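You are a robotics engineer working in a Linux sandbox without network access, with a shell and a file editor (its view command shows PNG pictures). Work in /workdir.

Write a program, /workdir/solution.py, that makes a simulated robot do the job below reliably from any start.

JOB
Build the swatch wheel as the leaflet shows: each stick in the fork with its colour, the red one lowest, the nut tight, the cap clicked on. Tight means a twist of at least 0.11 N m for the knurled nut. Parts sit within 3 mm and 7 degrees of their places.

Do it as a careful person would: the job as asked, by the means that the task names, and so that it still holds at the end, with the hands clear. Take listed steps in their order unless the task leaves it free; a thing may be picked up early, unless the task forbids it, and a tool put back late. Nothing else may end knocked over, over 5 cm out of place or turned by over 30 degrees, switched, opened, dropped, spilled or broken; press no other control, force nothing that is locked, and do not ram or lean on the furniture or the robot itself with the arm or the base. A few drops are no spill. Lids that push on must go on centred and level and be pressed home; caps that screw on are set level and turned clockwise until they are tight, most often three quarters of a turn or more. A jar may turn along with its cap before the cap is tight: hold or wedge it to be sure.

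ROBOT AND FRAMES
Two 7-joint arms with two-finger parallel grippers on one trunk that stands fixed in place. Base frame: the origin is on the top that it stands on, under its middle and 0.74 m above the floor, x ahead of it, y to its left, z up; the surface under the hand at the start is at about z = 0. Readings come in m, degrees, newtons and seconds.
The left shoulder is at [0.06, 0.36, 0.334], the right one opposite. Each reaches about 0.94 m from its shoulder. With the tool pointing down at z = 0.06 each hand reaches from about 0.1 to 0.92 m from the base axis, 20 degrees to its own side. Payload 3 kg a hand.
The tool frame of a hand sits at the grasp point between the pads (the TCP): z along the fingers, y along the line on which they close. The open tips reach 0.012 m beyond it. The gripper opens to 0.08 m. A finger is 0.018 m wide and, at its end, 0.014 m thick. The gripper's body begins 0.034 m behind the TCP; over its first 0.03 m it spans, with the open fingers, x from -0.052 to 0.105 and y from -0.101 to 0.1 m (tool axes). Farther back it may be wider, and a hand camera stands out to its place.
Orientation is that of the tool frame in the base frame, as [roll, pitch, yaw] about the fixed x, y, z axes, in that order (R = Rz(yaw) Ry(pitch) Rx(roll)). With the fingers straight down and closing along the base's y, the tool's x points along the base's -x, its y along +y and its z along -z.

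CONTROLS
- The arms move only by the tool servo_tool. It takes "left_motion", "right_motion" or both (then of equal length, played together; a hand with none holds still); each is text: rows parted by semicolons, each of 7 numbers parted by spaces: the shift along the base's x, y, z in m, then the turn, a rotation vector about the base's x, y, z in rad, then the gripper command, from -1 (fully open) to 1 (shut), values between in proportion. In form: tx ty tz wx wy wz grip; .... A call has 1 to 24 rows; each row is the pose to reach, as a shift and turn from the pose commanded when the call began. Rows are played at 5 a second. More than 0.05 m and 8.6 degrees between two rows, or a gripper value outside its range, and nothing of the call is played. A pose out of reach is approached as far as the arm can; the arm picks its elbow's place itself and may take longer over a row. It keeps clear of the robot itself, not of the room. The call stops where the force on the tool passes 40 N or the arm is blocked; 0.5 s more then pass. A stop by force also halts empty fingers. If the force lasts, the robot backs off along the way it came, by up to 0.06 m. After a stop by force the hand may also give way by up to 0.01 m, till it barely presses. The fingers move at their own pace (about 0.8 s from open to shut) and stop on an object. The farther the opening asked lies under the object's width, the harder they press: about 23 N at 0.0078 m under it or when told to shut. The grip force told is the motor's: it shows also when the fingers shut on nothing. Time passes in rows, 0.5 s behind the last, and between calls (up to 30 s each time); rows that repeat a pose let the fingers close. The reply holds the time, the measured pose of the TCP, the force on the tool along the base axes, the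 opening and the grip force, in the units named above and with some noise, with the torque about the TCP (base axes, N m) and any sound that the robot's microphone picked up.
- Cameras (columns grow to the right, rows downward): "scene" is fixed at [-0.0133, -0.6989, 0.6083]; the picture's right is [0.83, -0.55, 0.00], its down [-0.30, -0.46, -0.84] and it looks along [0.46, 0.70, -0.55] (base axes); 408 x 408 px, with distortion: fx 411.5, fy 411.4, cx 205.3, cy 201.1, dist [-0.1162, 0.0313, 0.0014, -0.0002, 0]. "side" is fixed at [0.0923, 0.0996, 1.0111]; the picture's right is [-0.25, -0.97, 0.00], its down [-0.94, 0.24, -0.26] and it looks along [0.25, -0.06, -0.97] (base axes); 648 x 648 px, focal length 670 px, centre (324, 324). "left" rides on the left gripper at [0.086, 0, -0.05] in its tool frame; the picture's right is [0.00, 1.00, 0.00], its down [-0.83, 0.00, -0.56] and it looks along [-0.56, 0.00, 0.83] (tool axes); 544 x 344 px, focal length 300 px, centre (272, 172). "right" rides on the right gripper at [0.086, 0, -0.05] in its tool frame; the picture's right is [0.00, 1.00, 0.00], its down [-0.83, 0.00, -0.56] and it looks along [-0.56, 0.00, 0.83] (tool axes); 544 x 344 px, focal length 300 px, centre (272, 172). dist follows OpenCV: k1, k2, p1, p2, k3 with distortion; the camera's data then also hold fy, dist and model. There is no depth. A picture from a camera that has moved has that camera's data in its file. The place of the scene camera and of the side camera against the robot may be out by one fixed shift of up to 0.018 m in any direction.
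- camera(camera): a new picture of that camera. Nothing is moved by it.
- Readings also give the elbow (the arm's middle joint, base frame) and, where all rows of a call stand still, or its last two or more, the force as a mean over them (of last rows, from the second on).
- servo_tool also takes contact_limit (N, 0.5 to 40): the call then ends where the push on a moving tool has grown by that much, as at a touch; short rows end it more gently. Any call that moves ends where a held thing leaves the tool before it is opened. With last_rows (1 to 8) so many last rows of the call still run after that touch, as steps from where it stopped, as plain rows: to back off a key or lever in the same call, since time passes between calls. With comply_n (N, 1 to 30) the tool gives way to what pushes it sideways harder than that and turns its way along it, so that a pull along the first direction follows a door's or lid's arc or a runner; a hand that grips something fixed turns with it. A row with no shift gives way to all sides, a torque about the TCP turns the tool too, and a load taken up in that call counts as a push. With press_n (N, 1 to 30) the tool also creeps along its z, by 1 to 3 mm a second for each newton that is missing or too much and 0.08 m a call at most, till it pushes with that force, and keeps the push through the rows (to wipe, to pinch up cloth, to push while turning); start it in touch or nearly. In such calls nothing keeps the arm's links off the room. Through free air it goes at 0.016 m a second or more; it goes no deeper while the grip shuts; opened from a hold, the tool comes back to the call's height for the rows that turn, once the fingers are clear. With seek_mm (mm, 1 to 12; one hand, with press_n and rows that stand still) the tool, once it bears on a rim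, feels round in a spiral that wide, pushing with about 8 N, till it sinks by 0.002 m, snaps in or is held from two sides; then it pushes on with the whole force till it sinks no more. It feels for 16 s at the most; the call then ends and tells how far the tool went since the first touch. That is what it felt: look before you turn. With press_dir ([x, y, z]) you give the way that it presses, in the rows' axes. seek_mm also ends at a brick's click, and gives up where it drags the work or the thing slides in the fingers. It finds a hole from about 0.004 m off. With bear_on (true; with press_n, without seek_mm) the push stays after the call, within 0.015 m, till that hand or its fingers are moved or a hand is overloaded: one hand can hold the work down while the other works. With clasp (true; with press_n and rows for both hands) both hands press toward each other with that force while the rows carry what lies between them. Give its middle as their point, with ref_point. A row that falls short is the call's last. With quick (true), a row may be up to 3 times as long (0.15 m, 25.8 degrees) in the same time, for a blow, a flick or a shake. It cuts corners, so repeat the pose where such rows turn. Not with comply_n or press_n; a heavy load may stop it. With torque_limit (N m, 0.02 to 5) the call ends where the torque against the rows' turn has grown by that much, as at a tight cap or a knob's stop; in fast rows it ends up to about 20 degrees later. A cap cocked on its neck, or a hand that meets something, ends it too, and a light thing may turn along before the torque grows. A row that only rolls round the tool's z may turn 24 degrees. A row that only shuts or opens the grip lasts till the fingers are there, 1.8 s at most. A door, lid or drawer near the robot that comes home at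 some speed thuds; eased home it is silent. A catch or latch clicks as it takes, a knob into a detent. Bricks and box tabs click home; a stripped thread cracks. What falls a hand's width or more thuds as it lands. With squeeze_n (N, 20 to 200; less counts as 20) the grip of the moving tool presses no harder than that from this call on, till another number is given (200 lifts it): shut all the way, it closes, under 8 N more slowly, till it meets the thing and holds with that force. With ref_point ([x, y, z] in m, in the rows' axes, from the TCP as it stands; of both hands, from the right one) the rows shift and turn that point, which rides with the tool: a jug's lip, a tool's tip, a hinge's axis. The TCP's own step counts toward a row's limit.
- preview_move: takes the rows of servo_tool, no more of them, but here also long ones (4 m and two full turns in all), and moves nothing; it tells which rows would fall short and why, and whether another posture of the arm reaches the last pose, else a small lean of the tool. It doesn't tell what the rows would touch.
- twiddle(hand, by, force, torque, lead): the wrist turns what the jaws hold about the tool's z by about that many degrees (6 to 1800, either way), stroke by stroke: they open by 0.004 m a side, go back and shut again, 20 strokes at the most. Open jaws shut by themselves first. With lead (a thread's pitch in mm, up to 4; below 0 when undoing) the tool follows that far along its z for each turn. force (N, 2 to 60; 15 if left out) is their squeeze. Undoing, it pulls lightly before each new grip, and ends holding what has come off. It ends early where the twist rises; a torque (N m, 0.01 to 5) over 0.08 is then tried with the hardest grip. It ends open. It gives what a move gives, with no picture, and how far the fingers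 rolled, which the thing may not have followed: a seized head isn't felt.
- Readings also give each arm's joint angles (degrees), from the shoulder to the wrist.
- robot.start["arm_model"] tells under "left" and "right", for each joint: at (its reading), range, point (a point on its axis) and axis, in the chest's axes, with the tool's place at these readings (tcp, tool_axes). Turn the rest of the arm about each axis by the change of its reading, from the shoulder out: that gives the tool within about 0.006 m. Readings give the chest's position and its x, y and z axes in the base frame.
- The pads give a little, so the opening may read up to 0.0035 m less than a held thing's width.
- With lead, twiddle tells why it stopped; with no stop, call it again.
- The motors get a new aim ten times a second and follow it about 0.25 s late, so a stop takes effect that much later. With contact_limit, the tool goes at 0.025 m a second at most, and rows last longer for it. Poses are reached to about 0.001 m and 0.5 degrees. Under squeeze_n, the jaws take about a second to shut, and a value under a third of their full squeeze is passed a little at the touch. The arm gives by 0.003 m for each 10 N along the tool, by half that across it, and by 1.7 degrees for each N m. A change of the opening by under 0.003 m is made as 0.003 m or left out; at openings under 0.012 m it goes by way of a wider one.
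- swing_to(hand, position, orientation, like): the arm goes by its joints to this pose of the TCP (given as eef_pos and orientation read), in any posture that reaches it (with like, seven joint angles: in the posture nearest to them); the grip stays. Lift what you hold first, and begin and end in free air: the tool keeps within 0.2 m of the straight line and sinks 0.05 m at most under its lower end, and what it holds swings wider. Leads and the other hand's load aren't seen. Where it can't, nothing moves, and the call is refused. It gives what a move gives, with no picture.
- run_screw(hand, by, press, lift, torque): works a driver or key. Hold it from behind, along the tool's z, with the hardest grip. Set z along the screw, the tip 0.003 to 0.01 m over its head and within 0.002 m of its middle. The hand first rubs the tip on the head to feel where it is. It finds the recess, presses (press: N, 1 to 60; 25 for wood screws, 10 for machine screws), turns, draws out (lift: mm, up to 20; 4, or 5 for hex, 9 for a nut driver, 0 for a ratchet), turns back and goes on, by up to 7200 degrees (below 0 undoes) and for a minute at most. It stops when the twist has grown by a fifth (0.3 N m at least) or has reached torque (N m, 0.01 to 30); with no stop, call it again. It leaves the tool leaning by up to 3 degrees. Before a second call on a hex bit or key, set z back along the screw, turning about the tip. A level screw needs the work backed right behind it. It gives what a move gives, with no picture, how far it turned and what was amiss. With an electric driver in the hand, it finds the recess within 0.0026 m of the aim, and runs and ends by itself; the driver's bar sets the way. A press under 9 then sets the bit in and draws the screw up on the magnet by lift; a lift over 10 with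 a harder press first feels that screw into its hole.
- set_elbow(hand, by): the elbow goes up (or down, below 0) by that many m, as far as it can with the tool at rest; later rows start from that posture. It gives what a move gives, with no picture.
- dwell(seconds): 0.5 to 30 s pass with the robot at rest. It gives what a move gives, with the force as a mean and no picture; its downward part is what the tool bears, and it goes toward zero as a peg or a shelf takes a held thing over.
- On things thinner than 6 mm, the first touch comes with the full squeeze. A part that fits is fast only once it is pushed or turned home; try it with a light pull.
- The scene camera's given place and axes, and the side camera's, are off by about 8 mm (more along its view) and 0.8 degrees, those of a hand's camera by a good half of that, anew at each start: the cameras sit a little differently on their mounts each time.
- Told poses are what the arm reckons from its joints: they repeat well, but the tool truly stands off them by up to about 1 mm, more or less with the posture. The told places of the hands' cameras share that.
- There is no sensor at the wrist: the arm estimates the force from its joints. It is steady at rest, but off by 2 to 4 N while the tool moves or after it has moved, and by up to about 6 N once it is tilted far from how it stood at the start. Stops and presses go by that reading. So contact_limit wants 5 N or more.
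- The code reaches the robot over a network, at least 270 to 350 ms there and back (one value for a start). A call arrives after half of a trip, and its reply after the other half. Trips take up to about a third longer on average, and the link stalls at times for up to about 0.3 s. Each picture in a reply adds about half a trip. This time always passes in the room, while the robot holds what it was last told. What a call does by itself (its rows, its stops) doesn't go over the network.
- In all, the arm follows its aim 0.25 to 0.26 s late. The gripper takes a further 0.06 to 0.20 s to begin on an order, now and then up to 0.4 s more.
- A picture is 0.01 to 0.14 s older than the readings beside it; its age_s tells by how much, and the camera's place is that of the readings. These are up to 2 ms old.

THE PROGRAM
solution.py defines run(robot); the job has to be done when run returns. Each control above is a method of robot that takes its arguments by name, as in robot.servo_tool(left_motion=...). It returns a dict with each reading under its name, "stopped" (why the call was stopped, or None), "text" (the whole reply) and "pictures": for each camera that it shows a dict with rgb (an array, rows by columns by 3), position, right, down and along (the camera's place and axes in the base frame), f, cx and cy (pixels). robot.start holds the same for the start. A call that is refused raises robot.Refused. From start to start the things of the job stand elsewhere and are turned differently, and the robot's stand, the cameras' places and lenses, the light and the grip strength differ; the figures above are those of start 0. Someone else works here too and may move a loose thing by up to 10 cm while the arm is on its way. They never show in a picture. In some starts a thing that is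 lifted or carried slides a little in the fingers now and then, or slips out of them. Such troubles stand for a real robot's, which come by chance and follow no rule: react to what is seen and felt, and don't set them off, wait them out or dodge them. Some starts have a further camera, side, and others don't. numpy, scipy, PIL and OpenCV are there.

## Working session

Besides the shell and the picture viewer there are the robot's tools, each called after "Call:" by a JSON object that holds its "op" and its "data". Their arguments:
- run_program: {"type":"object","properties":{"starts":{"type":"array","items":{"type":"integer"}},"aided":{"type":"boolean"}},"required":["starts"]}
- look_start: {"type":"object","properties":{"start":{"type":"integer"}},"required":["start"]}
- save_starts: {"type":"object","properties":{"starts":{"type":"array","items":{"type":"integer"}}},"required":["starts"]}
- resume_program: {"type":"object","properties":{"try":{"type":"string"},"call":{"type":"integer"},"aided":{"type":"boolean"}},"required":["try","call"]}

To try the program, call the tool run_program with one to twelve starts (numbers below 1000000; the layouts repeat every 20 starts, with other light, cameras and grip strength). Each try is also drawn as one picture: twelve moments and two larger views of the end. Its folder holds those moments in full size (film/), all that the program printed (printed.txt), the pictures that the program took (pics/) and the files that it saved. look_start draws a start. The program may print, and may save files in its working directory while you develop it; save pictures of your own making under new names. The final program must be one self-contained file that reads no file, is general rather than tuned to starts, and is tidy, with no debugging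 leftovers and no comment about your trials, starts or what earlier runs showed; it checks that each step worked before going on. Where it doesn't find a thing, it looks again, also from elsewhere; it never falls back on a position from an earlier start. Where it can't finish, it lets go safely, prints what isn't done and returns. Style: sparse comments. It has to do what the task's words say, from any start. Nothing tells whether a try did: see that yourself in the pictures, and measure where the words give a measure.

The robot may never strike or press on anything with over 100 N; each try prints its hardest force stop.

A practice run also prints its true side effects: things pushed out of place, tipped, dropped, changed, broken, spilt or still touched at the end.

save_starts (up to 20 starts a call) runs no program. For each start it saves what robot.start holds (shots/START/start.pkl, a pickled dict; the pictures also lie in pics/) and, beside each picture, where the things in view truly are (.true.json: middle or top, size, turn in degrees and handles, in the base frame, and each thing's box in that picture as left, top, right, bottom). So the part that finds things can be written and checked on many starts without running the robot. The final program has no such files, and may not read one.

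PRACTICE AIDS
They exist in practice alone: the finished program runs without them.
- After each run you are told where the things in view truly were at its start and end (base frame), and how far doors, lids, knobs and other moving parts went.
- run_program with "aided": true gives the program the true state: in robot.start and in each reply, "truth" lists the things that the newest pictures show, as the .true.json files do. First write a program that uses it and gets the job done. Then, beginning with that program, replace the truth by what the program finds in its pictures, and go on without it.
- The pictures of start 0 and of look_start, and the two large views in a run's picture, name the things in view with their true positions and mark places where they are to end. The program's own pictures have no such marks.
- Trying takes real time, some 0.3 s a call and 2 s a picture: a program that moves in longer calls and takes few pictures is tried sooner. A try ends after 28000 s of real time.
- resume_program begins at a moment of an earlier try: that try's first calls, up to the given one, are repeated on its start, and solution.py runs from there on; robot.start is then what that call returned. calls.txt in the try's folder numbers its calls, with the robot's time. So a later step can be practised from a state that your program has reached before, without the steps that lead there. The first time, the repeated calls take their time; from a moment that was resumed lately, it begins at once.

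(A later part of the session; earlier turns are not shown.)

```bash
cd /workdir; cat src/4_arm.py
```

```text
FINGER_POINTS = 22
PALM = np.vstack([grid((-0.018, 0, 0.018), np.linspace(-0.1, 0.1, 15), [-0.035]),
                  grid((-0.03, 0.03), np.linspace(-0.1, 0.1, 9), (-0.06, -0.08, -0.1)),
                  grid([-0.052], (-0.02, 0, 0.02), (-0.043, -0.063, -0.083)),
                  grid([0.09], (-0.02, 0, 0.02), [-0.046]), grid([0.105], (-0.02, 0, 0.02), [-0.068]),
                  grid((0.05, 0.072), (-0.02, 0.02), [-0.06])])


def fingertips(opening):
    across = opening / 2 + np.array([0, 0.007, 0.014])
    return grid((-0.009, 0, 0.009), np.r_[across, -across], [FINGER_TIP])


def hand_body(T, opening, load=None):
    """Spheres (centre, radius) that outline the hand; the first FINGER_POINTS are its fingers."""
    knuckles = grid((-0.011, 0.011), (-opening / 2 - 0.024, opening / 2 + 0.024), [-0.015])
    points = np.vstack([fingertips(opening), knuckles, PALM] + ([] if load is None else [load]))
    return np.vstack([np.c_[apply(T, points), np.zeros(len(points))],
                      np.c_[apply(T, grid([0], [0], (-0.13, -0.2, -0.25))), np.full(3, 0.052)]])


def above(T, rise=0.1):
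    """A tool pose drawn back from T, upward and the way that the hand leans."""
    return shift(*(-0.9 * rise * T[:2, 2]), rise) @ T


def lowest(T, points):
    return apply(T, points)[:, 2].min()


def box_gap(P, poses, low, high):
    """How far each point is from the nearest of some like boxes that stand at these poses."""
    T = inv(np.array(list(poses) + [shift(z=-9)]))
    local = P @ T[:, :3, :3].transpose(0, 2, 1) + T[:, None, :3, 3]
    return np.maximum(low - local, local - high).max(2).min(0)


class Arm:
    """One arm: its readings, its kinematics, its moves and its camera."""

    def __init__(self, robot, side):
        self.robot, self.side = robot, side
        self.outward = 1 if side == 'left' else -1
        model, chest = robot.start['arm_model'][side], np.array(robot.start['chest position'])
        self.zero, self.limits = np.array(model['at'], float), np.array(model['range'], float)
        self.pivots, self.axes = model['point'] + chest, np.array(model['axis'], float)
        self.axes /= length(self.axes)[:, None]
        self.rest = shift(*(model['tcp'] + chest))
        self.rest[:3, :3] = Rotation.from_matrix(np.transpose(model['tool_axes'])).as_matrix()
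        self.shoulder = self.pivots[0]
        self.read(robot.start)
        self.aim, self.opening = self.pose.copy(), 0.08
        picture = robot.start['pictures'][side]
        camera = shift(*picture['position'])
        camera[:3, :3] = Rotation.from_matrix(np.c_[picture['right'], picture['down'], picture['along']]).as_matrix()
        self.mount = inv(self.pose) @ camera
        self.gains, self.finger_margin = np.ones(3, np.float32), 60
        self.holds, self.held, self.lean = None, None, 0
        self.home = placed((0.28, 0.42 * self.outward, 0.7), -45 * self.outward) @ pointing_down()
        self.home_joints = self.postures(self.home)[0][0]
        self.home_body = self.body(self.home_joints, 0.08)

    def read(self, reply):
        key = self.side + '_'
        self.pose = shift(*reply[key + 'eef_pos'])
        self.pose[:3, :3] = Rotation.from_euler('xyz', reply[key + 'orientation'], degrees=True).as_matrix()
        self.joints = np.array(reply[key + 'joint angles'], float)
        self.width, self.force = reply[key + 'gripper_width'], np.array(reply[key + 'contact_force'])
        self.reply = reply
        dbg(' ', self.side[0], self.pose[:3, 3] * 1e3, 'w', self.width, 'F', self.force, 'q', self.joints, reply.get('stopped') or '')
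        return reply

    def forward(self, joints):
        T, pivots, axes = np.eye(4), [], []
        for axis, point, angle in zip(self.axes, self.pivots, np.radians(joints - self.zero)):
            pivots.append(T[:3, :3] @ point + T[:3, 3])
            axes.append(T[:3, :3] @ axis)
            S = spin(axis * angle)
            S[:3, 3] = point - S[:3, :3] @ point
            T = T @ S
        return T @ self.rest, np.array(pivots), np.array(axes)

    def solve(self, T, joints):
        """The easiest posture for T near these joints, and its strain; None if T is out of reach."""
        low, high = self.limits.T
        room = np.array([20, 15, 20, 10, 20, 18, 14])
        ease = np.array([0, 0, 1 / 50, 0, 1 / 80, 0, 0])
        q = np.clip(joints, low + 2, high - 2)
        for _ in range(40):
            now, pivots, axes = self.forward(q)
            miss = np.r_[(T[:3, 3] - now[:3, 3]) * 5000, cv2.Rodrigues(T[:3, :3] @ now[:3, :3].T)[0][:, 0] * 1500]
            J = np.radians(np.c_[np.cross(axes, now[:3, 3] - pivots) * 5000, axes * 1500].T)
            excess = (q - np.clip(q, low + room, high - room)) / room * 2.5
            firm = (excess != 0) / room * 2.5
            step = np.linalg.solve(J.T @ J + np.diag(ease ** 2 + firm ** 2 + 2e-4),
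                                   J.T @ miss - ease ** 2 * q - firm * excess)
            q = q + step / max(1, abs(step).max() / 20)
            if abs(step).max() < 0.05:
                break
        if length(miss) > 5 or (q < low + 2.5).any() or (q > high - 2.5).any():
            return None
        return q, float(((ease * q) ** 2).sum() + (excess ** 2).sum())

    def postures(self, T):
        """Elbow-up postures for T, the easiest first."""
        wrist = apply(T, (0, 0, -0.2)) - self.shoulder
        seed = np.array([np.degrees(np.arctan2(wrist[1], wrist[0])) * self.axes[0, 2], 0, 0, 130, 0, 50, 0])
        now, _, axes = self.forward(seed)
        heading = T[:3, 0] - T[2, 0] * T[:3, 2] / T[2, 2] if abs(T[2, 2]) > 0.3 else T[:3, 0]
        roll = (np.degrees(np.arctan2(heading[1], heading[0])) - yaw_of(now)) * np.sign(axes[6, 2])
        middle = self.limits[6].mean()
        roll = middle + wrap(roll - middle)
        found = []
        for swivel, laps in itertools.product((0, -50, 50), (0, -np.sign(roll - middle))):
            if abs(roll + 360 * laps - middle) < 225 and not (found and found[0][1] < 0.5):
                result = self.solve(T, seed + [-swivel, 0, swivel, 0, 0, 0, roll + 360 * laps])
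                if result and all(abs(result[0] - q).max() > 10 for q, _ in found):
                    found.append(result)
        return sorted(found, key=lambda f: f[1])

    def body(self, joints, opening, load=None):
        """Spheres (centre, radius) that outline the arm from the elbow on, and what it holds."""
        T, pivots, _ = self.forward(joints)
        return np.vstack([hand_body(T, opening, load), np.c_[np.linspace(pivots[3], pivots[5], 5), np.full(5, 0.07)]])

    @property
    def load(self):
        return None if self.holds is None else apply(self.held, points_of(self.holds))

    def move(self, T=None, opening=None, step=0.04, rest=1, **options):
        """A straight move. Gives the reason if it was stopped."""
        T = self.aim if T is None else T
        self.opening = self.opening if opening is None else opening
        grip = 1 - self.opening / 0.04
        while True:
            way, roll = T[:3, 3] - self.aim[:3, 3], rotvec(T @ inv(self.aim))
            count = int(max(1, np.ceil(length(way) / step), np.ceil(np.degrees(length(roll)) / 8)))
            parts = [k / count for k in range(1, min(count, 24 - rest) + 1)]
            rows = [np.r_[way * f, roll * f, grip] for f in parts + parts[-1:] * rest]
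            motion = '; '.join(' '.join('%.6f' % v for v in row) for row in rows)
            stopped = self.read(self.robot.servo_tool(**{self.side + '_motion': motion}, **options))['stopped']
            self.aim[:3, :3] = spin(rows[-1][3:6])[:3, :3] @ self.aim[:3, :3]
            self.aim[:3, 3] += rows[-1][:3]
            if stopped or 'press_n' in options or length(self.aim[:3, 3] - self.pose[:3, 3]) > 0.004:
                self.aim = self.pose.copy()
                return stopped or (None if 'press_n' in options else 'fell short')
            if parts[-1] == 1:
                return None

    def go_on(self, T, **options):
        """A straight move that has to arrive."""
        stopped = self.move(T, **options)
        if stopped:
            raise Trouble('the %s hand did not get through: %s' % (self.side, stopped))

    def rise(self):
        if self.aim[2, 3] < 0.1:
            self.move(above(self.aim, 0.12 - self.aim[2, 3]))

    def swing(self, T, joints):
        angles = Rotation.from_matrix(T[:3, :3]).as_euler('xyz', degrees=True)
        stopped = self.read(self.robot.swing_to(hand=self.side, position=T[:3, 3].tolist(),
                                                orientation=angles.tolist(), like=joints.tolist()))['stopped']
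        self.aim = (self.pose if stopped else T).copy()
        return stopped

    def look(self):
        view = View(self.robot.camera(camera=self.side)['pictures'][self.side], self)
        dbg_view(view)
        return view


class Room:
    """Where things are, and what the arms have to keep clear of."""

    def __init__(self, arms):
        self.arms = arms
        self.base, self.leaflet, self.racks, self.loose, self.stack = None, None, [], {}, 0
        self.parked, self.last = set(), arms[0]

    def other(self, arm):
        return self.arms[arm is self.arms[0]]

    def placed_sticks(self):
        return [self.base @ seat(k) for k in range(self.stack)]

    def leaflet_gap(self, P):
        if self.leaflet is None:
            return np.maximum(P[:, 2] - LEAFLET_H - 0.02, 0.38 - P[:, 0])
        x, y, z = apply(inv(self.leaflet), P).T
        face = (z * LEAFLET_DEPTH - x * LEAFLET_H) / np.hypot(LEAFLET_H, LEAFLET_DEPTH)
        return np.max([face, abs(y) - LEAFLET_W / 2 - 0.005, z - LEAFLET_H - 0.01], 0)

    def wheel_gap(self, P):
        x, y, z = apply(inv(self.base), P).T
        r = np.hypot(x, y)
        level = FIRST_LEVEL + np.round(-np.degrees(np.arctan2(y, x)) / FORK_STEP) % 13 * STICK_T
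        return np.min([np.maximum(r - PLATE_R, z - PLATE_TOP), np.maximum(abs(r - FORK_R) - 0.004, z - level - 0.009),
                       np.maximum(r - 0.004, z - PIN_TOP), self.sticks_gap(P, self.placed_sticks())], 0)

    @staticmethod
    def sticks_gap(P, sticks):
        return np.minimum(box_gap(P, sticks, (-RING_R, -0.006, -1), (0.085, 0.006, 0.001)),
                          box_gap(P, sticks, (0.085, -0.0075, -1), (TIP_END, 0.0075, 0.004)))

    def racks_gap(self, P):
        return np.min([box_gap(P, self.racks, (-0.008, -0.028, -1), (0.095, 0.028, -0.011))] +
                      [box_gap(P, self.racks, (x - 0.005, -0.028, -1), (x + 0.005, 0.028, -0.001)) for x in RAILS], 0)

    def things_gap(self, P, but=None):
        """The room round all that lies on the top, but one thing."""
        gaps = [self.racks_gap(P), self.sticks_gap(P, [T for n, T in self.loose.items() if n in COLOURS and n != but])]
        for kind, T in self.loose.items():
            if kind in PROFILES and kind != but:
                middle = middle_of(kind, T)
                gaps.append(np.maximum(length(P[:, :2] - middle[:2]) - 0.015, P[:, 2] - middle[2] - 0.011))
        return np.min(gaps if self.base is None else gaps + [self.wheel_gap(P)], 0)

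    def robot_gap(self, arm, spheres, swinging=False):
        """The room round the post in the middle and round the stands of both arms."""
        x, y, z, radius = spheres.T
        gaps = [np.max([x - 0.078, abs(y) - 0.028, abs(z - 0.09) - 0.017], 0) - 0.004,
                np.hypot(x + 0.18 * np.clip(z - 0.11, 0, 1), y) - np.interp(z, (0.08, 0.12), (0.06, 0.045))]
        for other in self.arms:
            stand = np.interp(z, (0.02, 0.045, 0.2, 0.26), (0.09, 0.108, 0.112, 0.13))
            if other is arm:
                stand -= 0.07 * (radius > 0.06) + 0.008 * (radius > 0)
            elif swinging:
                stand += np.interp(z + radius, (0.08, 0.14), (0, 0.055))
            gaps.append(np.maximum(length(spheres[:, :2] - other.shoulder[:2]) - stand, z - 0.42))
        return np.min(gaps, 0)

    def clearance(self, arm, spheres, beside, target=None):
        """The least room left round an arm's body, beyond the margins.

        beside is the other arm's body. With a target the fingers are reaching in; without, the arm swings.
        """
        P, radius = spheres[:, :3], spheres[:, 3]
        reach = [T[:2, 3] for T in self.racks + list(self.loose.values())] + [(0, 0)]
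        walls = np.maximum((0.74, 0.62), np.max(reach, 0) + (0.1, 0.16))
        margin = np.full(len(P), 0.004 if target else 0.008)
        margin[:FINGER_POINTS] *= target is None
        gaps = [P[:, 2] - margin / 2, self.things_gap(P, target) - margin, self.leaflet_gap(P) - 0.01,
                (walls - P[:, :2]).min(1), self.robot_gap(arm, spheres, target is None),
                (length(P[:, None] - beside[:, :3]) - beside[:, 3]).min(1) - 0.04]
        return float((np.min(gaps, 0) - radius).min())

    def reach(self, arm, poses, opening, target=None):
        """The posture for the first of these poses from which all of them are in reach and clear.

        Gives it with its cost, or None.
        """
        best, beside = None, self.other(arm).home_body
        targets, hands = [None] + [target] * len(poses), [hand_body(T, opening) for T in poses]
        if any(self.clearance(arm, hand, beside, s) < 0 for hand, s in list(zip(hands, targets))[::-1]):
            return None
        tight = min((self.robot_gap(arm, hand) - hand[:, 3]).min() for hand in hands)
        extra = 100 * max(0.0, 0.02 - tight) + 5 * max(0.0, length(poses[0][:2, 3] - arm.shoulder[:2]) - 0.55)
        for first, _ in arm.postures(poses[0]):
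            q, cost = first, 0.0
            for T, s in zip(poses, targets):
                result = arm.solve(T, q)
                if not result or self.clearance(arm, arm.body(result[0], opening), beside, s) < 0:
                    break
                q, cost = result[0], max(cost, result[1])
            else:
                if best is None or cost + extra < best[1]:
                    best = first, cost + extra
        return best

    def path_is_clear(self, arm, start, end):
        def room(q):
            return self.clearance(arm, arm.body(q, arm.opening, arm.load), beside)

        beside = self.other(arm).body(self.other(arm).joints, 0.08)
        ends = [arm.forward(q)[0][:3, 3] for q in (start, end)]
        least = min(0, room(start)) - 0.001
        for f in np.linspace(0, 1, int(abs(end - start).max() / 5) + 4)[1:-1]:
            q = start + f * (end - start)
            p = arm.forward(q)[0][:3, 3]
            if (room(q) < least or p[2] < min(ends[0][2], ends[1][2]) - 0.02 or
                    length(p - ends[0] - f * (ends[1] - ends[0])) > 0.12):
                return False
        return True

    def routes(self, arm, T, end):
        """Ways to the posture end, each a list of (pose, posture), the most direct first."""
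        start = arm.joints
        if self.path_is_clear(arm, start, end):
            yield [(T, end)]
        here = arm.forward(start)[0]
        for stops, (rise, inward) in itertools.product(
                ([0.5], [0.25, 0.5, 0.75], [0, 0.33, 0.67, 1]),
                ((0.02, 0), (0.07, 0), (0.07, 0.5), (0.14, 0), (0.14, 0.5), (0.22, 0.3), (0.22, 0.8))):
            route, q = [], start
            for f in stops:
                guess = start + f * (end - start)
                via = arm.forward(guess)[0]
                p = here[:3, 3] + f * (T[:3, 3] - here[:3, 3]) + (0, 0, rise)
                via[:3, 3] = p + inward * np.sin(np.pi * f) * (np.array([0.36, 0.05 * arm.outward, p[2]]) - p)
                result = arm.solve(via, guess)
                if not result or not self.path_is_clear(arm, q, result[0]):
                    break
                q = result[0]
                route.append((via, q))
            else:
                if self.path_is_clear(arm, q, end):
                    yield route + [(T, end)]

    def travel(self, arm, T, joints):
        """Brings the tool through free air to T, in that posture."""
        for _ in range(3):
            for route in self.routes(arm, T, joints):
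                before = arm.joints
                try:
                    for via, q in route:
                        stopped = arm.swing(via, q)
                        if stopped:
                            raise Trouble('the %s arm was stopped on its way: %s' % (arm.side, stopped))
                    return
                except arm.robot.Refused as refusal:
                    dbg('refused', refusal)
                    if arm.joints is not before:
                        break
        raise Trouble('the %s arm finds no clear way' % arm.side)

    def park(self, arm):
        if arm not in self.parked:
            arm.rise()
            self.travel(arm, arm.home, arm.home_joints)
            self.parked.add(arm)

    def go(self, arm, T, joints=None):
        """Takes the arm to T, with the other one out of its way."""
        if joints is None:
            found = self.reach(arm, [T], arm.opening)
            if found is None:
                raise Trouble('a place is out of reach of the %s arm' % arm.side)
            joints = found[0]
        self.park(self.other(arm))
        self.parked.discard(arm)
        self.last = arm
        arm.rise()
        self.travel(arm, T, joints)
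```

```bash
cd /workdir; cat src/5_look.py src/6_plan.py
```

```text
VANTAGES = [(0.33, 0.33, 30), (0.30, 0.05, 30), (0.22, 0.22, 40), (0.42, 0.36, 22), (0.25, 0.42, 36), (0.42, 0.1, 22)]
CALIBRATION_VIEWS = [(0, 29, 0.36, 0), (0, 29, 0.2, 0.04), (-20, 0, 0.18, 0), (-90, 10, 0.19, 0), (-170, 0, 0.18, 0),
                     (-190, 20, 0.22, -0.04), (-190, 20, 0.38, 0.08)]


class Lookout:
    """Finds things with the hands' cameras and notes their places in the room."""

    def __init__(self, room):
        self.room, self.arms = room, room.arms

    def view_from(self, arm, eye, yaw, lean):
        T = turn('z', yaw) @ pointing_down(lean)
        self.room.go(arm, shift(*(eye - apply(T, arm.mount[:3, 3]))) @ T)
        arm.move(opening=None if arm.holds else 0.08)
        return arm.look()

    def overviews(self, vantages=VANTAGES):
        for (x, y, lean), arm in itertools.product(vantages, self.arms):
            try:
                yield self.view_from(arm, np.array([x, y * arm.outward, 0.5]), 0, lean)
            except Trouble as trouble:
                print('A view is left out:', trouble)

    def views_of(self, point, height, count=2):
        """Views of a point from several sides, from about this height."""
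        options, sides = [], []
        for arm, yaw, lean in itertools.product(self.arms, range(0, 360, 45), (28, 12, 45)):
            T = turn('z', yaw) @ pointing_down(lean)
            axis = (T @ arm.mount)[:3, 2]
            eye = np.r_[point[:2], 0] + axis * height / axis[2]
            found = self.room.reach(arm, [shift(*(eye - apply(T, arm.mount[:3, 3]))) @ T], 0.08)
            if found and not self.hidden(point, eye):
                options.append((found[1] + abs(lean - 28) / 30 + 0.3 * (arm is not self.room.last), arm, eye, yaw, lean))
        for _, arm, eye, yaw, lean in sorted(options, key=lambda o: o[0]):
            if len(sides) < count and all(abs(wrap(yaw - side)) > 60 for side in sides):
                try:
                    yield self.view_from(arm, eye, yaw, lean)
                    sides.append(yaw)
                except Trouble as trouble:
                    print('A view is left out:', trouble)

    def hidden(self, point, eye):
        return self.room.leaflet is not None and self.room.leaflet_gap(np.linspace(point, eye, 60)).min() < 0.008

    def survey(self):
        room = self.room
        for arm in self.arms:
            arm.move(shift(-0.03, 0, 0.39 - arm.aim[2, 3]) @ arm.aim)
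        views, more = [], self.overviews()
        for view in more:
            if not any(v.arm is view.arm for v in views):
                cast = np.median(view.rgb.reshape(-1, 3), 0) / TABLE_TINT
                view.arm.gains = (cast.mean() / cast).astype(np.float32)
            views.append(view)
            bases = [b for b in map(find_base, views[::-1]) if b is not None] if len(views) >= 4 else []
            if bases:
                break
        else:
            raise Trouble('the base is nowhere to be seen')
        room.base = placed((*bases[0][:2, 3], 0), yaw_of(bases[0]))
        room.leaflet = find_leaflet(views, room.base)
        for arm in self.arms[::-1]:
            self.calibrate(arm, views)
        room.leaflet = find_leaflet(views, room.base)
        dbg('leaflet', room.leaflet[:3, 3], yaw_of(room.leaflet))
        sightings = [s for view in views for s in find_sticks(view)]
        while True:
            self.name_sticks(sightings)
            room.racks = [T for name, T in room.loose.items() if name in COLOURS]
            self.name_parts(views)
            view = next(more, None) if len(room.loose) < len(COLOURS) + len(PROFILES) else None
            if view is None:
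                break
            views.append(view)
            sightings += find_sticks(view)
        dbg('found', *['%s %s' % (c, (T[:3, 3] * 1e3).round()) for c, T in room.loose.items()])

    def calibrate(self, arm, far_views):
        """Works out where the camera truly sits on the hand, from views of the base."""
        told = arm.mount

        def misses(x):
            rows = [x[:3] / 0.01, x[3:6] / 0.015, x[8:9] / 0.0002]
            for tool, base in seen:
                error = inv(placed(x[6:9], x[9])) @ tool @ nudged(told, x) @ base
                far = length(base[:3, 3]) ** 2
                rows += [error[:3, 3] / (0.0003 + far * np.array([0.003, 0.003, 0.008])),
                         rotvec(error) / (0.015, 0.015, 0.003)]
            return np.concatenate(rows)

        def close_views():
            for yaw, lean, height, aside in CALIBRATION_VIEWS:
                behind = height * np.tan(np.radians(29 - lean))
                eye = apply(placed(self.room.base[:3, 3], yaw * arm.outward), (-behind, aside * arm.outward, height))
                try:
                    yield self.view_from(arm, eye, yaw * arm.outward, lean)
                except Trouble as trouble:
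                    print('A view is left out:', trouble)

        for _ in range(3):
            seen, arm.mount = [], told
            for view in itertools.chain([v for v in far_views if v.arm is arm], close_views()):
                base = find_base(view)
                if base is None and seen:
                    base, share = find_base_near(view, self.room.base, loose=True)
                    base = base if share > 0.7 else None
                if base is not None:
                    seen.append((view.tool, inv(view.camera) @ base))
                    fit = least_squares(misses, np.r_[np.zeros(6), self.room.base[:3, 3], yaw_of(self.room.base)],
                                        loss='soft_l1', x_scale=[0.001] * 9 + [0.1])
                    arm.mount, self.room.base = nudged(told, fit.x), placed((*fit.x[6:8], 0), fit.x[9])
            if len(seen) >= 5:
                dbg('calibration', arm.side, fit.x[:9] * 1e3, '\n', fit.fun[7:].reshape(-1, 6))
                if abs(fit.fun[7:]).max() < 8:
                    arm.finger_margin = 6
                    return
            far_views = []
            self.seek_base()
        raise Trouble('the %s camera could not be calibrated' % arm.side)

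    def seek_base(self):
        for view in self.overviews(VANTAGES[1:] + VANTAGES[:1]):
            base = find_base(view)
            if base is not None:
                self.room.base = placed((*base[:2, 3], 0), yaw_of(base))
                return
        raise Trouble('the base is nowhere to be seen')

    def name_sticks(self, sightings):
        """Gives each stick that is still loose the colour that fits it best."""
        room, groups = self.room, []
        for stick, colour, share in sorted(sightings, key=lambda s: -s[2]):
            if not self.behind_leaflet(stick[:3, 3]) and apart(stick, room.base) > 0.006:
                near = [g for g in groups if length(apply(g[0], (0.055, 0, 0)) - apply(stick, (0.055, 0, 0))) < 0.014]
                if near:
                    near[0][1].append(colour_gaps(colour))
                else:
                    groups.append((stick, [colour_gaps(colour)]))
        if groups:
            gaps = np.minimum([np.min(g[1], 0) for g in groups], 0.6)[:, room.stack:]
            for i, j in zip(*linear_sum_assignment(gaps)):
                if gaps[i, j] < 0.45:
                    room.loose[ORDER[room.stack + j]] = groups[i][0]

    def behind_leaflet(self, point):
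        if self.room.leaflet is None:
            return False
        x, y, _ = apply(inv(self.room.leaflet), point)
        return x > -0.005 and abs(y) < LEAFLET_W / 2 + 0.005

    def on_bare_top(self, view, point):
        room, line = self.room, np.linspace(point, view.eye, 120)
        sticks = [T for name, T in room.loose.items() if name in COLOURS]
        gap = min(room.wheel_gap(line).min(), room.sticks_gap(line, sticks).min() - 0.002,
                  room.racks_gap(line - (0, 0, 0.006)).min())
        return (gap > 0.003 and not self.hidden(point, view.eye) and length(point[:2]) > 0.05 and
                -0.05 < point[0] < 0.72 and all(length(point[:2] - a.shoulder[:2]) > 0.095 for a in self.arms))

    def name_parts(self, views, kinds=tuple(PROFILES)):
        found = [f for view in views for f in find_parts(view, lambda point: self.on_bare_top(view, point))]
        for kind in kinds:
            same = [(share, T) for share, k, T in found if k == kind and share > 0.45]
            votes = [sum(s ** 2 for s, U in same if length(middle_of(kind, T) - middle_of(kind, U)) < 0.01) + share
                     for share, T in same]
            if same:
                self.room.loose[kind] = same[int(np.argmax(votes))][1]

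    def search(self, name, point):
        """Looks for a thing round a point, then all over."""
        room, views, sightings = self.room, [], []
        room.loose.pop(name, None)
        for view in itertools.chain(self.views_of(point, 0.3), self.overviews()):
            views.append(view)
            if name in COLOURS:
                sightings += find_sticks(view) + find_sticks(view, TABLE_LEVEL)
                self.name_sticks(sightings)
            else:
                self.name_parts(views, [name])
            if name in room.loose:
                dbg('search found', name, room.loose[name][:3, 3] * 1e3)
                return
        raise Trouble('the %s is nowhere to be seen' % title(name))

    def sight_base(self, view, sticks=()):
        """The base as this picture shows it, behind the placed sticks and these."""
        base, share = fit_base(view, self.room.base, self.room.placed_sticks() + list(sticks))
        dbg('base', base[:3, 3] * 1e3, np.degrees(rotvec(inv(self.room.base) @ base)), share)
        if share < 0.55:
            raise Trouble('the base is not where it was')
        self.room.base = placed((*base[:2, 3], 0), yaw_of(base))
        return base

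    def sight(self, view, name):
        """Checks that a loose thing is where it was, and refines its pose."""
        guess = self.room.loose[name]
        if name in COLOURS:
            T, share = fit_stick(view, guess, (0.003, 0.003, 0.0005, 0.2, 0.2, 2), (8, 5, 3, 2, 1.5))
            dbg('stick', name, (inv(guess) @ T)[:3, 3] * 1e3, share, tip_colour(view, T))
        else:
            T, share = locate_part(view, name, middle_of(name, guess))
            dbg('part', name, T[:3, 3] * 1e3, (T - guess)[:3, 3] * 1e3, share)
        if share < (0.7 if name in COLOURS else 0.4):
            raise Trouble('the %s is not where it was' % title(name))
        self.room.loose[name] = T
        if name in PROFILES and T[:3, 2] @ guess[:3, 2] < 0.95:
            raise Trouble('the %s lies another way' % name)


Grasp = namedtuple('Grasp', 'cost pose lean shallow')  # pose: of the tool, in the thing's footing
Plan = namedtuple('Plan', 'cost arm grasp pick goal place')  # pick, place: postures above both ends


def opening_for(name):
    return 0.019 if name in COLOURS else 2 * RADIUS[name] + 0.014


def footing(name, T):
    """The frame in which grasps are given: a stick's own, or a level one under a part."""
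    if name in COLOURS:
        return T
    x, y, z = middle_of(name, T)
    if is_upright(T):
        return shift(x, y, T[2, 3])
    return placed((x, y, z - RADIUS[name]), np.degrees(np.arctan2(T[1, 2], T[0, 2])))


def stick_grasp(at, lean, reverse=False, shallow=False):
    """A shallow grasp is for a stick that lies on something: the fingertips rest on that too."""
    pose = shift(at) @ turn('z', 180 * reverse) @ pointing_down(lean) @ shift(z=-0.008)
    if shallow:
        pose = shift(z=-lowest(pose, fingertips(0))) @ pose
    return Grasp(0.08 * abs(lean) * (1 + 3 * shallow) + 0.5 * (at != 0.04) + 0.5 * reverse + 1.5 * shallow, pose, lean, shallow)


def part_grasp(yaw, lean=0):
    pose = turn('z', yaw) @ pointing_down(lean)
    return Grasp(0.04 * abs(lean), shift(z=0.002 - lowest(pose, fingertips(0))) @ pose, lean, False)


def threading_poses(base, k, held):
    """The tool's poses with stick k high over the pin, and as low as the fingers can go."""
    drop = max(0.0, -lowest(inv(held), fingertips(STICK_W))) + 0.0005
    return [base @ placed((0, 0, z), fork_yaw(k)) @ inv(held) for z in (0.115, seat(k)[2, 3] + drop)]


class Planner:
    """Chooses arms, grasps and free places."""

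    def __init__(self, room):
        self.room, self.failures = room, Counter()

    def best(self, name, grasps, sequel):
        """The easiest plan; sequel(arm, grasp, held) gives the (cost, pose, posture) of its other end."""
        room, best = self.room, None
        thing = room.loose[name]
        options = [(grasp.cost + 0.1 * (arm is not room.last) + 1.5 * self.failures[name, arm.side, grasp.lean], arm, grasp)
                   for grasp in grasps for arm in room.arms]
        for cost, arm, grasp in sorted(options, key=lambda o: o[0]):
            if best and best.cost < cost + 0.15:
                break
            T = footing(name, thing) @ grasp.pose
            pick = room.reach(arm, [above(T), T], opening_for(name), name)
            if pick and (not best or cost + pick[1] < best.cost):
                place = sequel(arm, grasp, inv(T) @ thing)
                if place and (not best or cost + max(pick[1], place[0]) < best.cost):
                    best = Plan(cost + max(pick[1], place[0]), arm, grasp, pick[0], *place[1:])
        return best

    def fitting(self, name):
        """A plan to take a thing to the pin when its turn comes, or None."""
        room, stack = self.room, self.room.stack
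        room.stack = ORDER.index(name) if name in COLOURS else 0 if name == 'collar' else len(ORDER)
        try:
            return self.threading(name) if name in COLOURS else self.centring(name)
        finally:
            room.stack = stack

    def threading(self, name):
        def sequel(arm, grasp, held):
            poses = threading_poses(room.base, room.stack, held)
            found = room.reach(arm, poses, 0.016, name)
            return found and (found[1], poses[0], found[0])

        room = self.room
        way_up = apply(room.loose[name], points_of(name)) + (0, 0, 0.01)
        if room.sticks_gap(way_up, room.placed_sticks()).min() < 0.003:
            return None
        grasps = [stick_grasp(at, lean, False, shallow) for at in (0.04, 0.03, 0.048)
                  for lean, shallow in ((0, False), (10, False), (20, False), (30, False), (36, False), (0, True))]
        return self.best(name, grasps, sequel)

    def centring(self, name):
        def sequel(arm, grasp, held):
            if (arm, grasp.lean) not in hubs:
                hubs[arm, grasp.lean] = self.over_hub(name, arm, grasp.lean)
            return hubs[arm, grasp.lean]

        hubs, leans = {}, (0, 15) if name in ('collar', 'washer') else [0]
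        if is_upright(self.room.loose[name]):
            return self.best(name, [part_grasp(yaw, lean) for yaw in range(0, 360, 20) for lean in leans], sequel)

    def over_hub(self, name, arm, lean):
        options = []
        for yaw in (0, -30, -60, -90, -120, -150):
            T = shift(*self.room.base[:2, 3], 0.11) @ part_grasp(yaw * arm.outward, lean).pose
            found = self.room.reach(arm, [T, shift(z=-0.058) @ T], 0.04, name)
            if found:
                options.append((found[1] + 0.002 * abs(yaw), T, found[0]))
        return min(options, key=lambda o: o[0], default=None)

    def standing(self, name, sequel=None):
        """A plan to tip a lying part up until it falls on its underside."""
        def upright(arm, grasp, held):
            return self.setting_down(name, arm, held, -24 if grasp.lean > 0 else 48)

        grasps = [part_grasp(yaw, lean) for yaw, lean in ((0, 44), (180, -22))]
        return self.best(name, [g._replace(pose=shift(0.002) @ g.pose, cost=0) for g in grasps], sequel or upright)

    def moving(self, name):
        """A plan to put a thing where it is easier to take."""
        def sequel(arm, grasp, held):
            return self.setting_down(name, arm, held, grasp.lean)

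        leans = (0, 15, 30, 40, 50, -15, -24)
        if name in COLOURS:
            return self.best(name, [stick_grasp(*g) for g in itertools.product(
                (0.04, 0.03, 0.05, 0.06, 0.0), leans, (False, True), (False, True))], sequel)
        yaws = range(0, 360, 10) if is_upright(self.room.loose[name]) else (0, 180)
        return self.best(name, [part_grasp(yaw, lean) for yaw in yaws for lean in leans], sequel)

    def free_gap(self, name, P):
        room = self.room
        return np.min([room.things_gap(P, name), room.leaflet_gap(P) - 0.03, length(P[:, :2] - room.base[:2, 3]) - TIP_END,
                       room.robot_gap(room.last, np.c_[P, np.zeros(len(P))]) - 0.04], 0)

    def setting_down(self, name, arm, held, lean):
        """Where this arm can lay down what it holds, so that it is easy to take again: (cost, pose, posture)."""
        room = self.room
        points = grid(np.arange(0.15, 0.6, 0.03), np.arange(-0.42, 0.43, 0.03), [0])
        gaps = self.free_gap(name, points)
        near = np.min([length(points[:, :2] - a.shoulder[:2]) for a in room.arms], 0)
        start = room.loose[name] if name in room.loose else arm.pose
        merit = (3 * np.minimum(gaps, 0.07) - 0.3 * length(points[:, :2] - start[:2, 3]) -
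                 2 * abs(near - np.clip(near, 0.33, 0.52)) - (gaps < 0.03))
        body = apply(held, points_of(name))
        for i, yaw in itertools.product(np.argsort(-merit)[:40], (0, 45, -45, 90, -90, 135, -135, 180)):
            T = turn('z', yaw) @ pointing_down(lean)
            middle = apply(T, body).mean(0)
            T = shift(*(points[i, :2] - middle[:2]), 0.0006 - lowest(T, np.vstack([body, fingertips(0)]))) @ T
            if self.free_gap(name, apply(T, body) * (1, 1, 0)).min() > 0.018:
                found = room.reach(arm, [above(T), T], opening_for(name), name)
                if found and found[1] < 2 and self.is_handy(name, at_rest(name, T @ held)):
                    return found[1], T, found[0]
        return None

    def is_handy(self, name, T):
        loose, self.room.loose = self.room.loose, {**self.room.loose, name: T}
        failures, self.failures = self.failures, Counter()
        try:
            if name in PROFILES and not is_upright(T):
                plan = self.standing(name, lambda arm, grasp, held: (0, None, None))
            else:
                plan = self.fitting(name)
            return plan is not None and plan.cost < plan.grasp.cost + 1.5
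        finally:
            self.room.loose, self.failures = loose, failures
```

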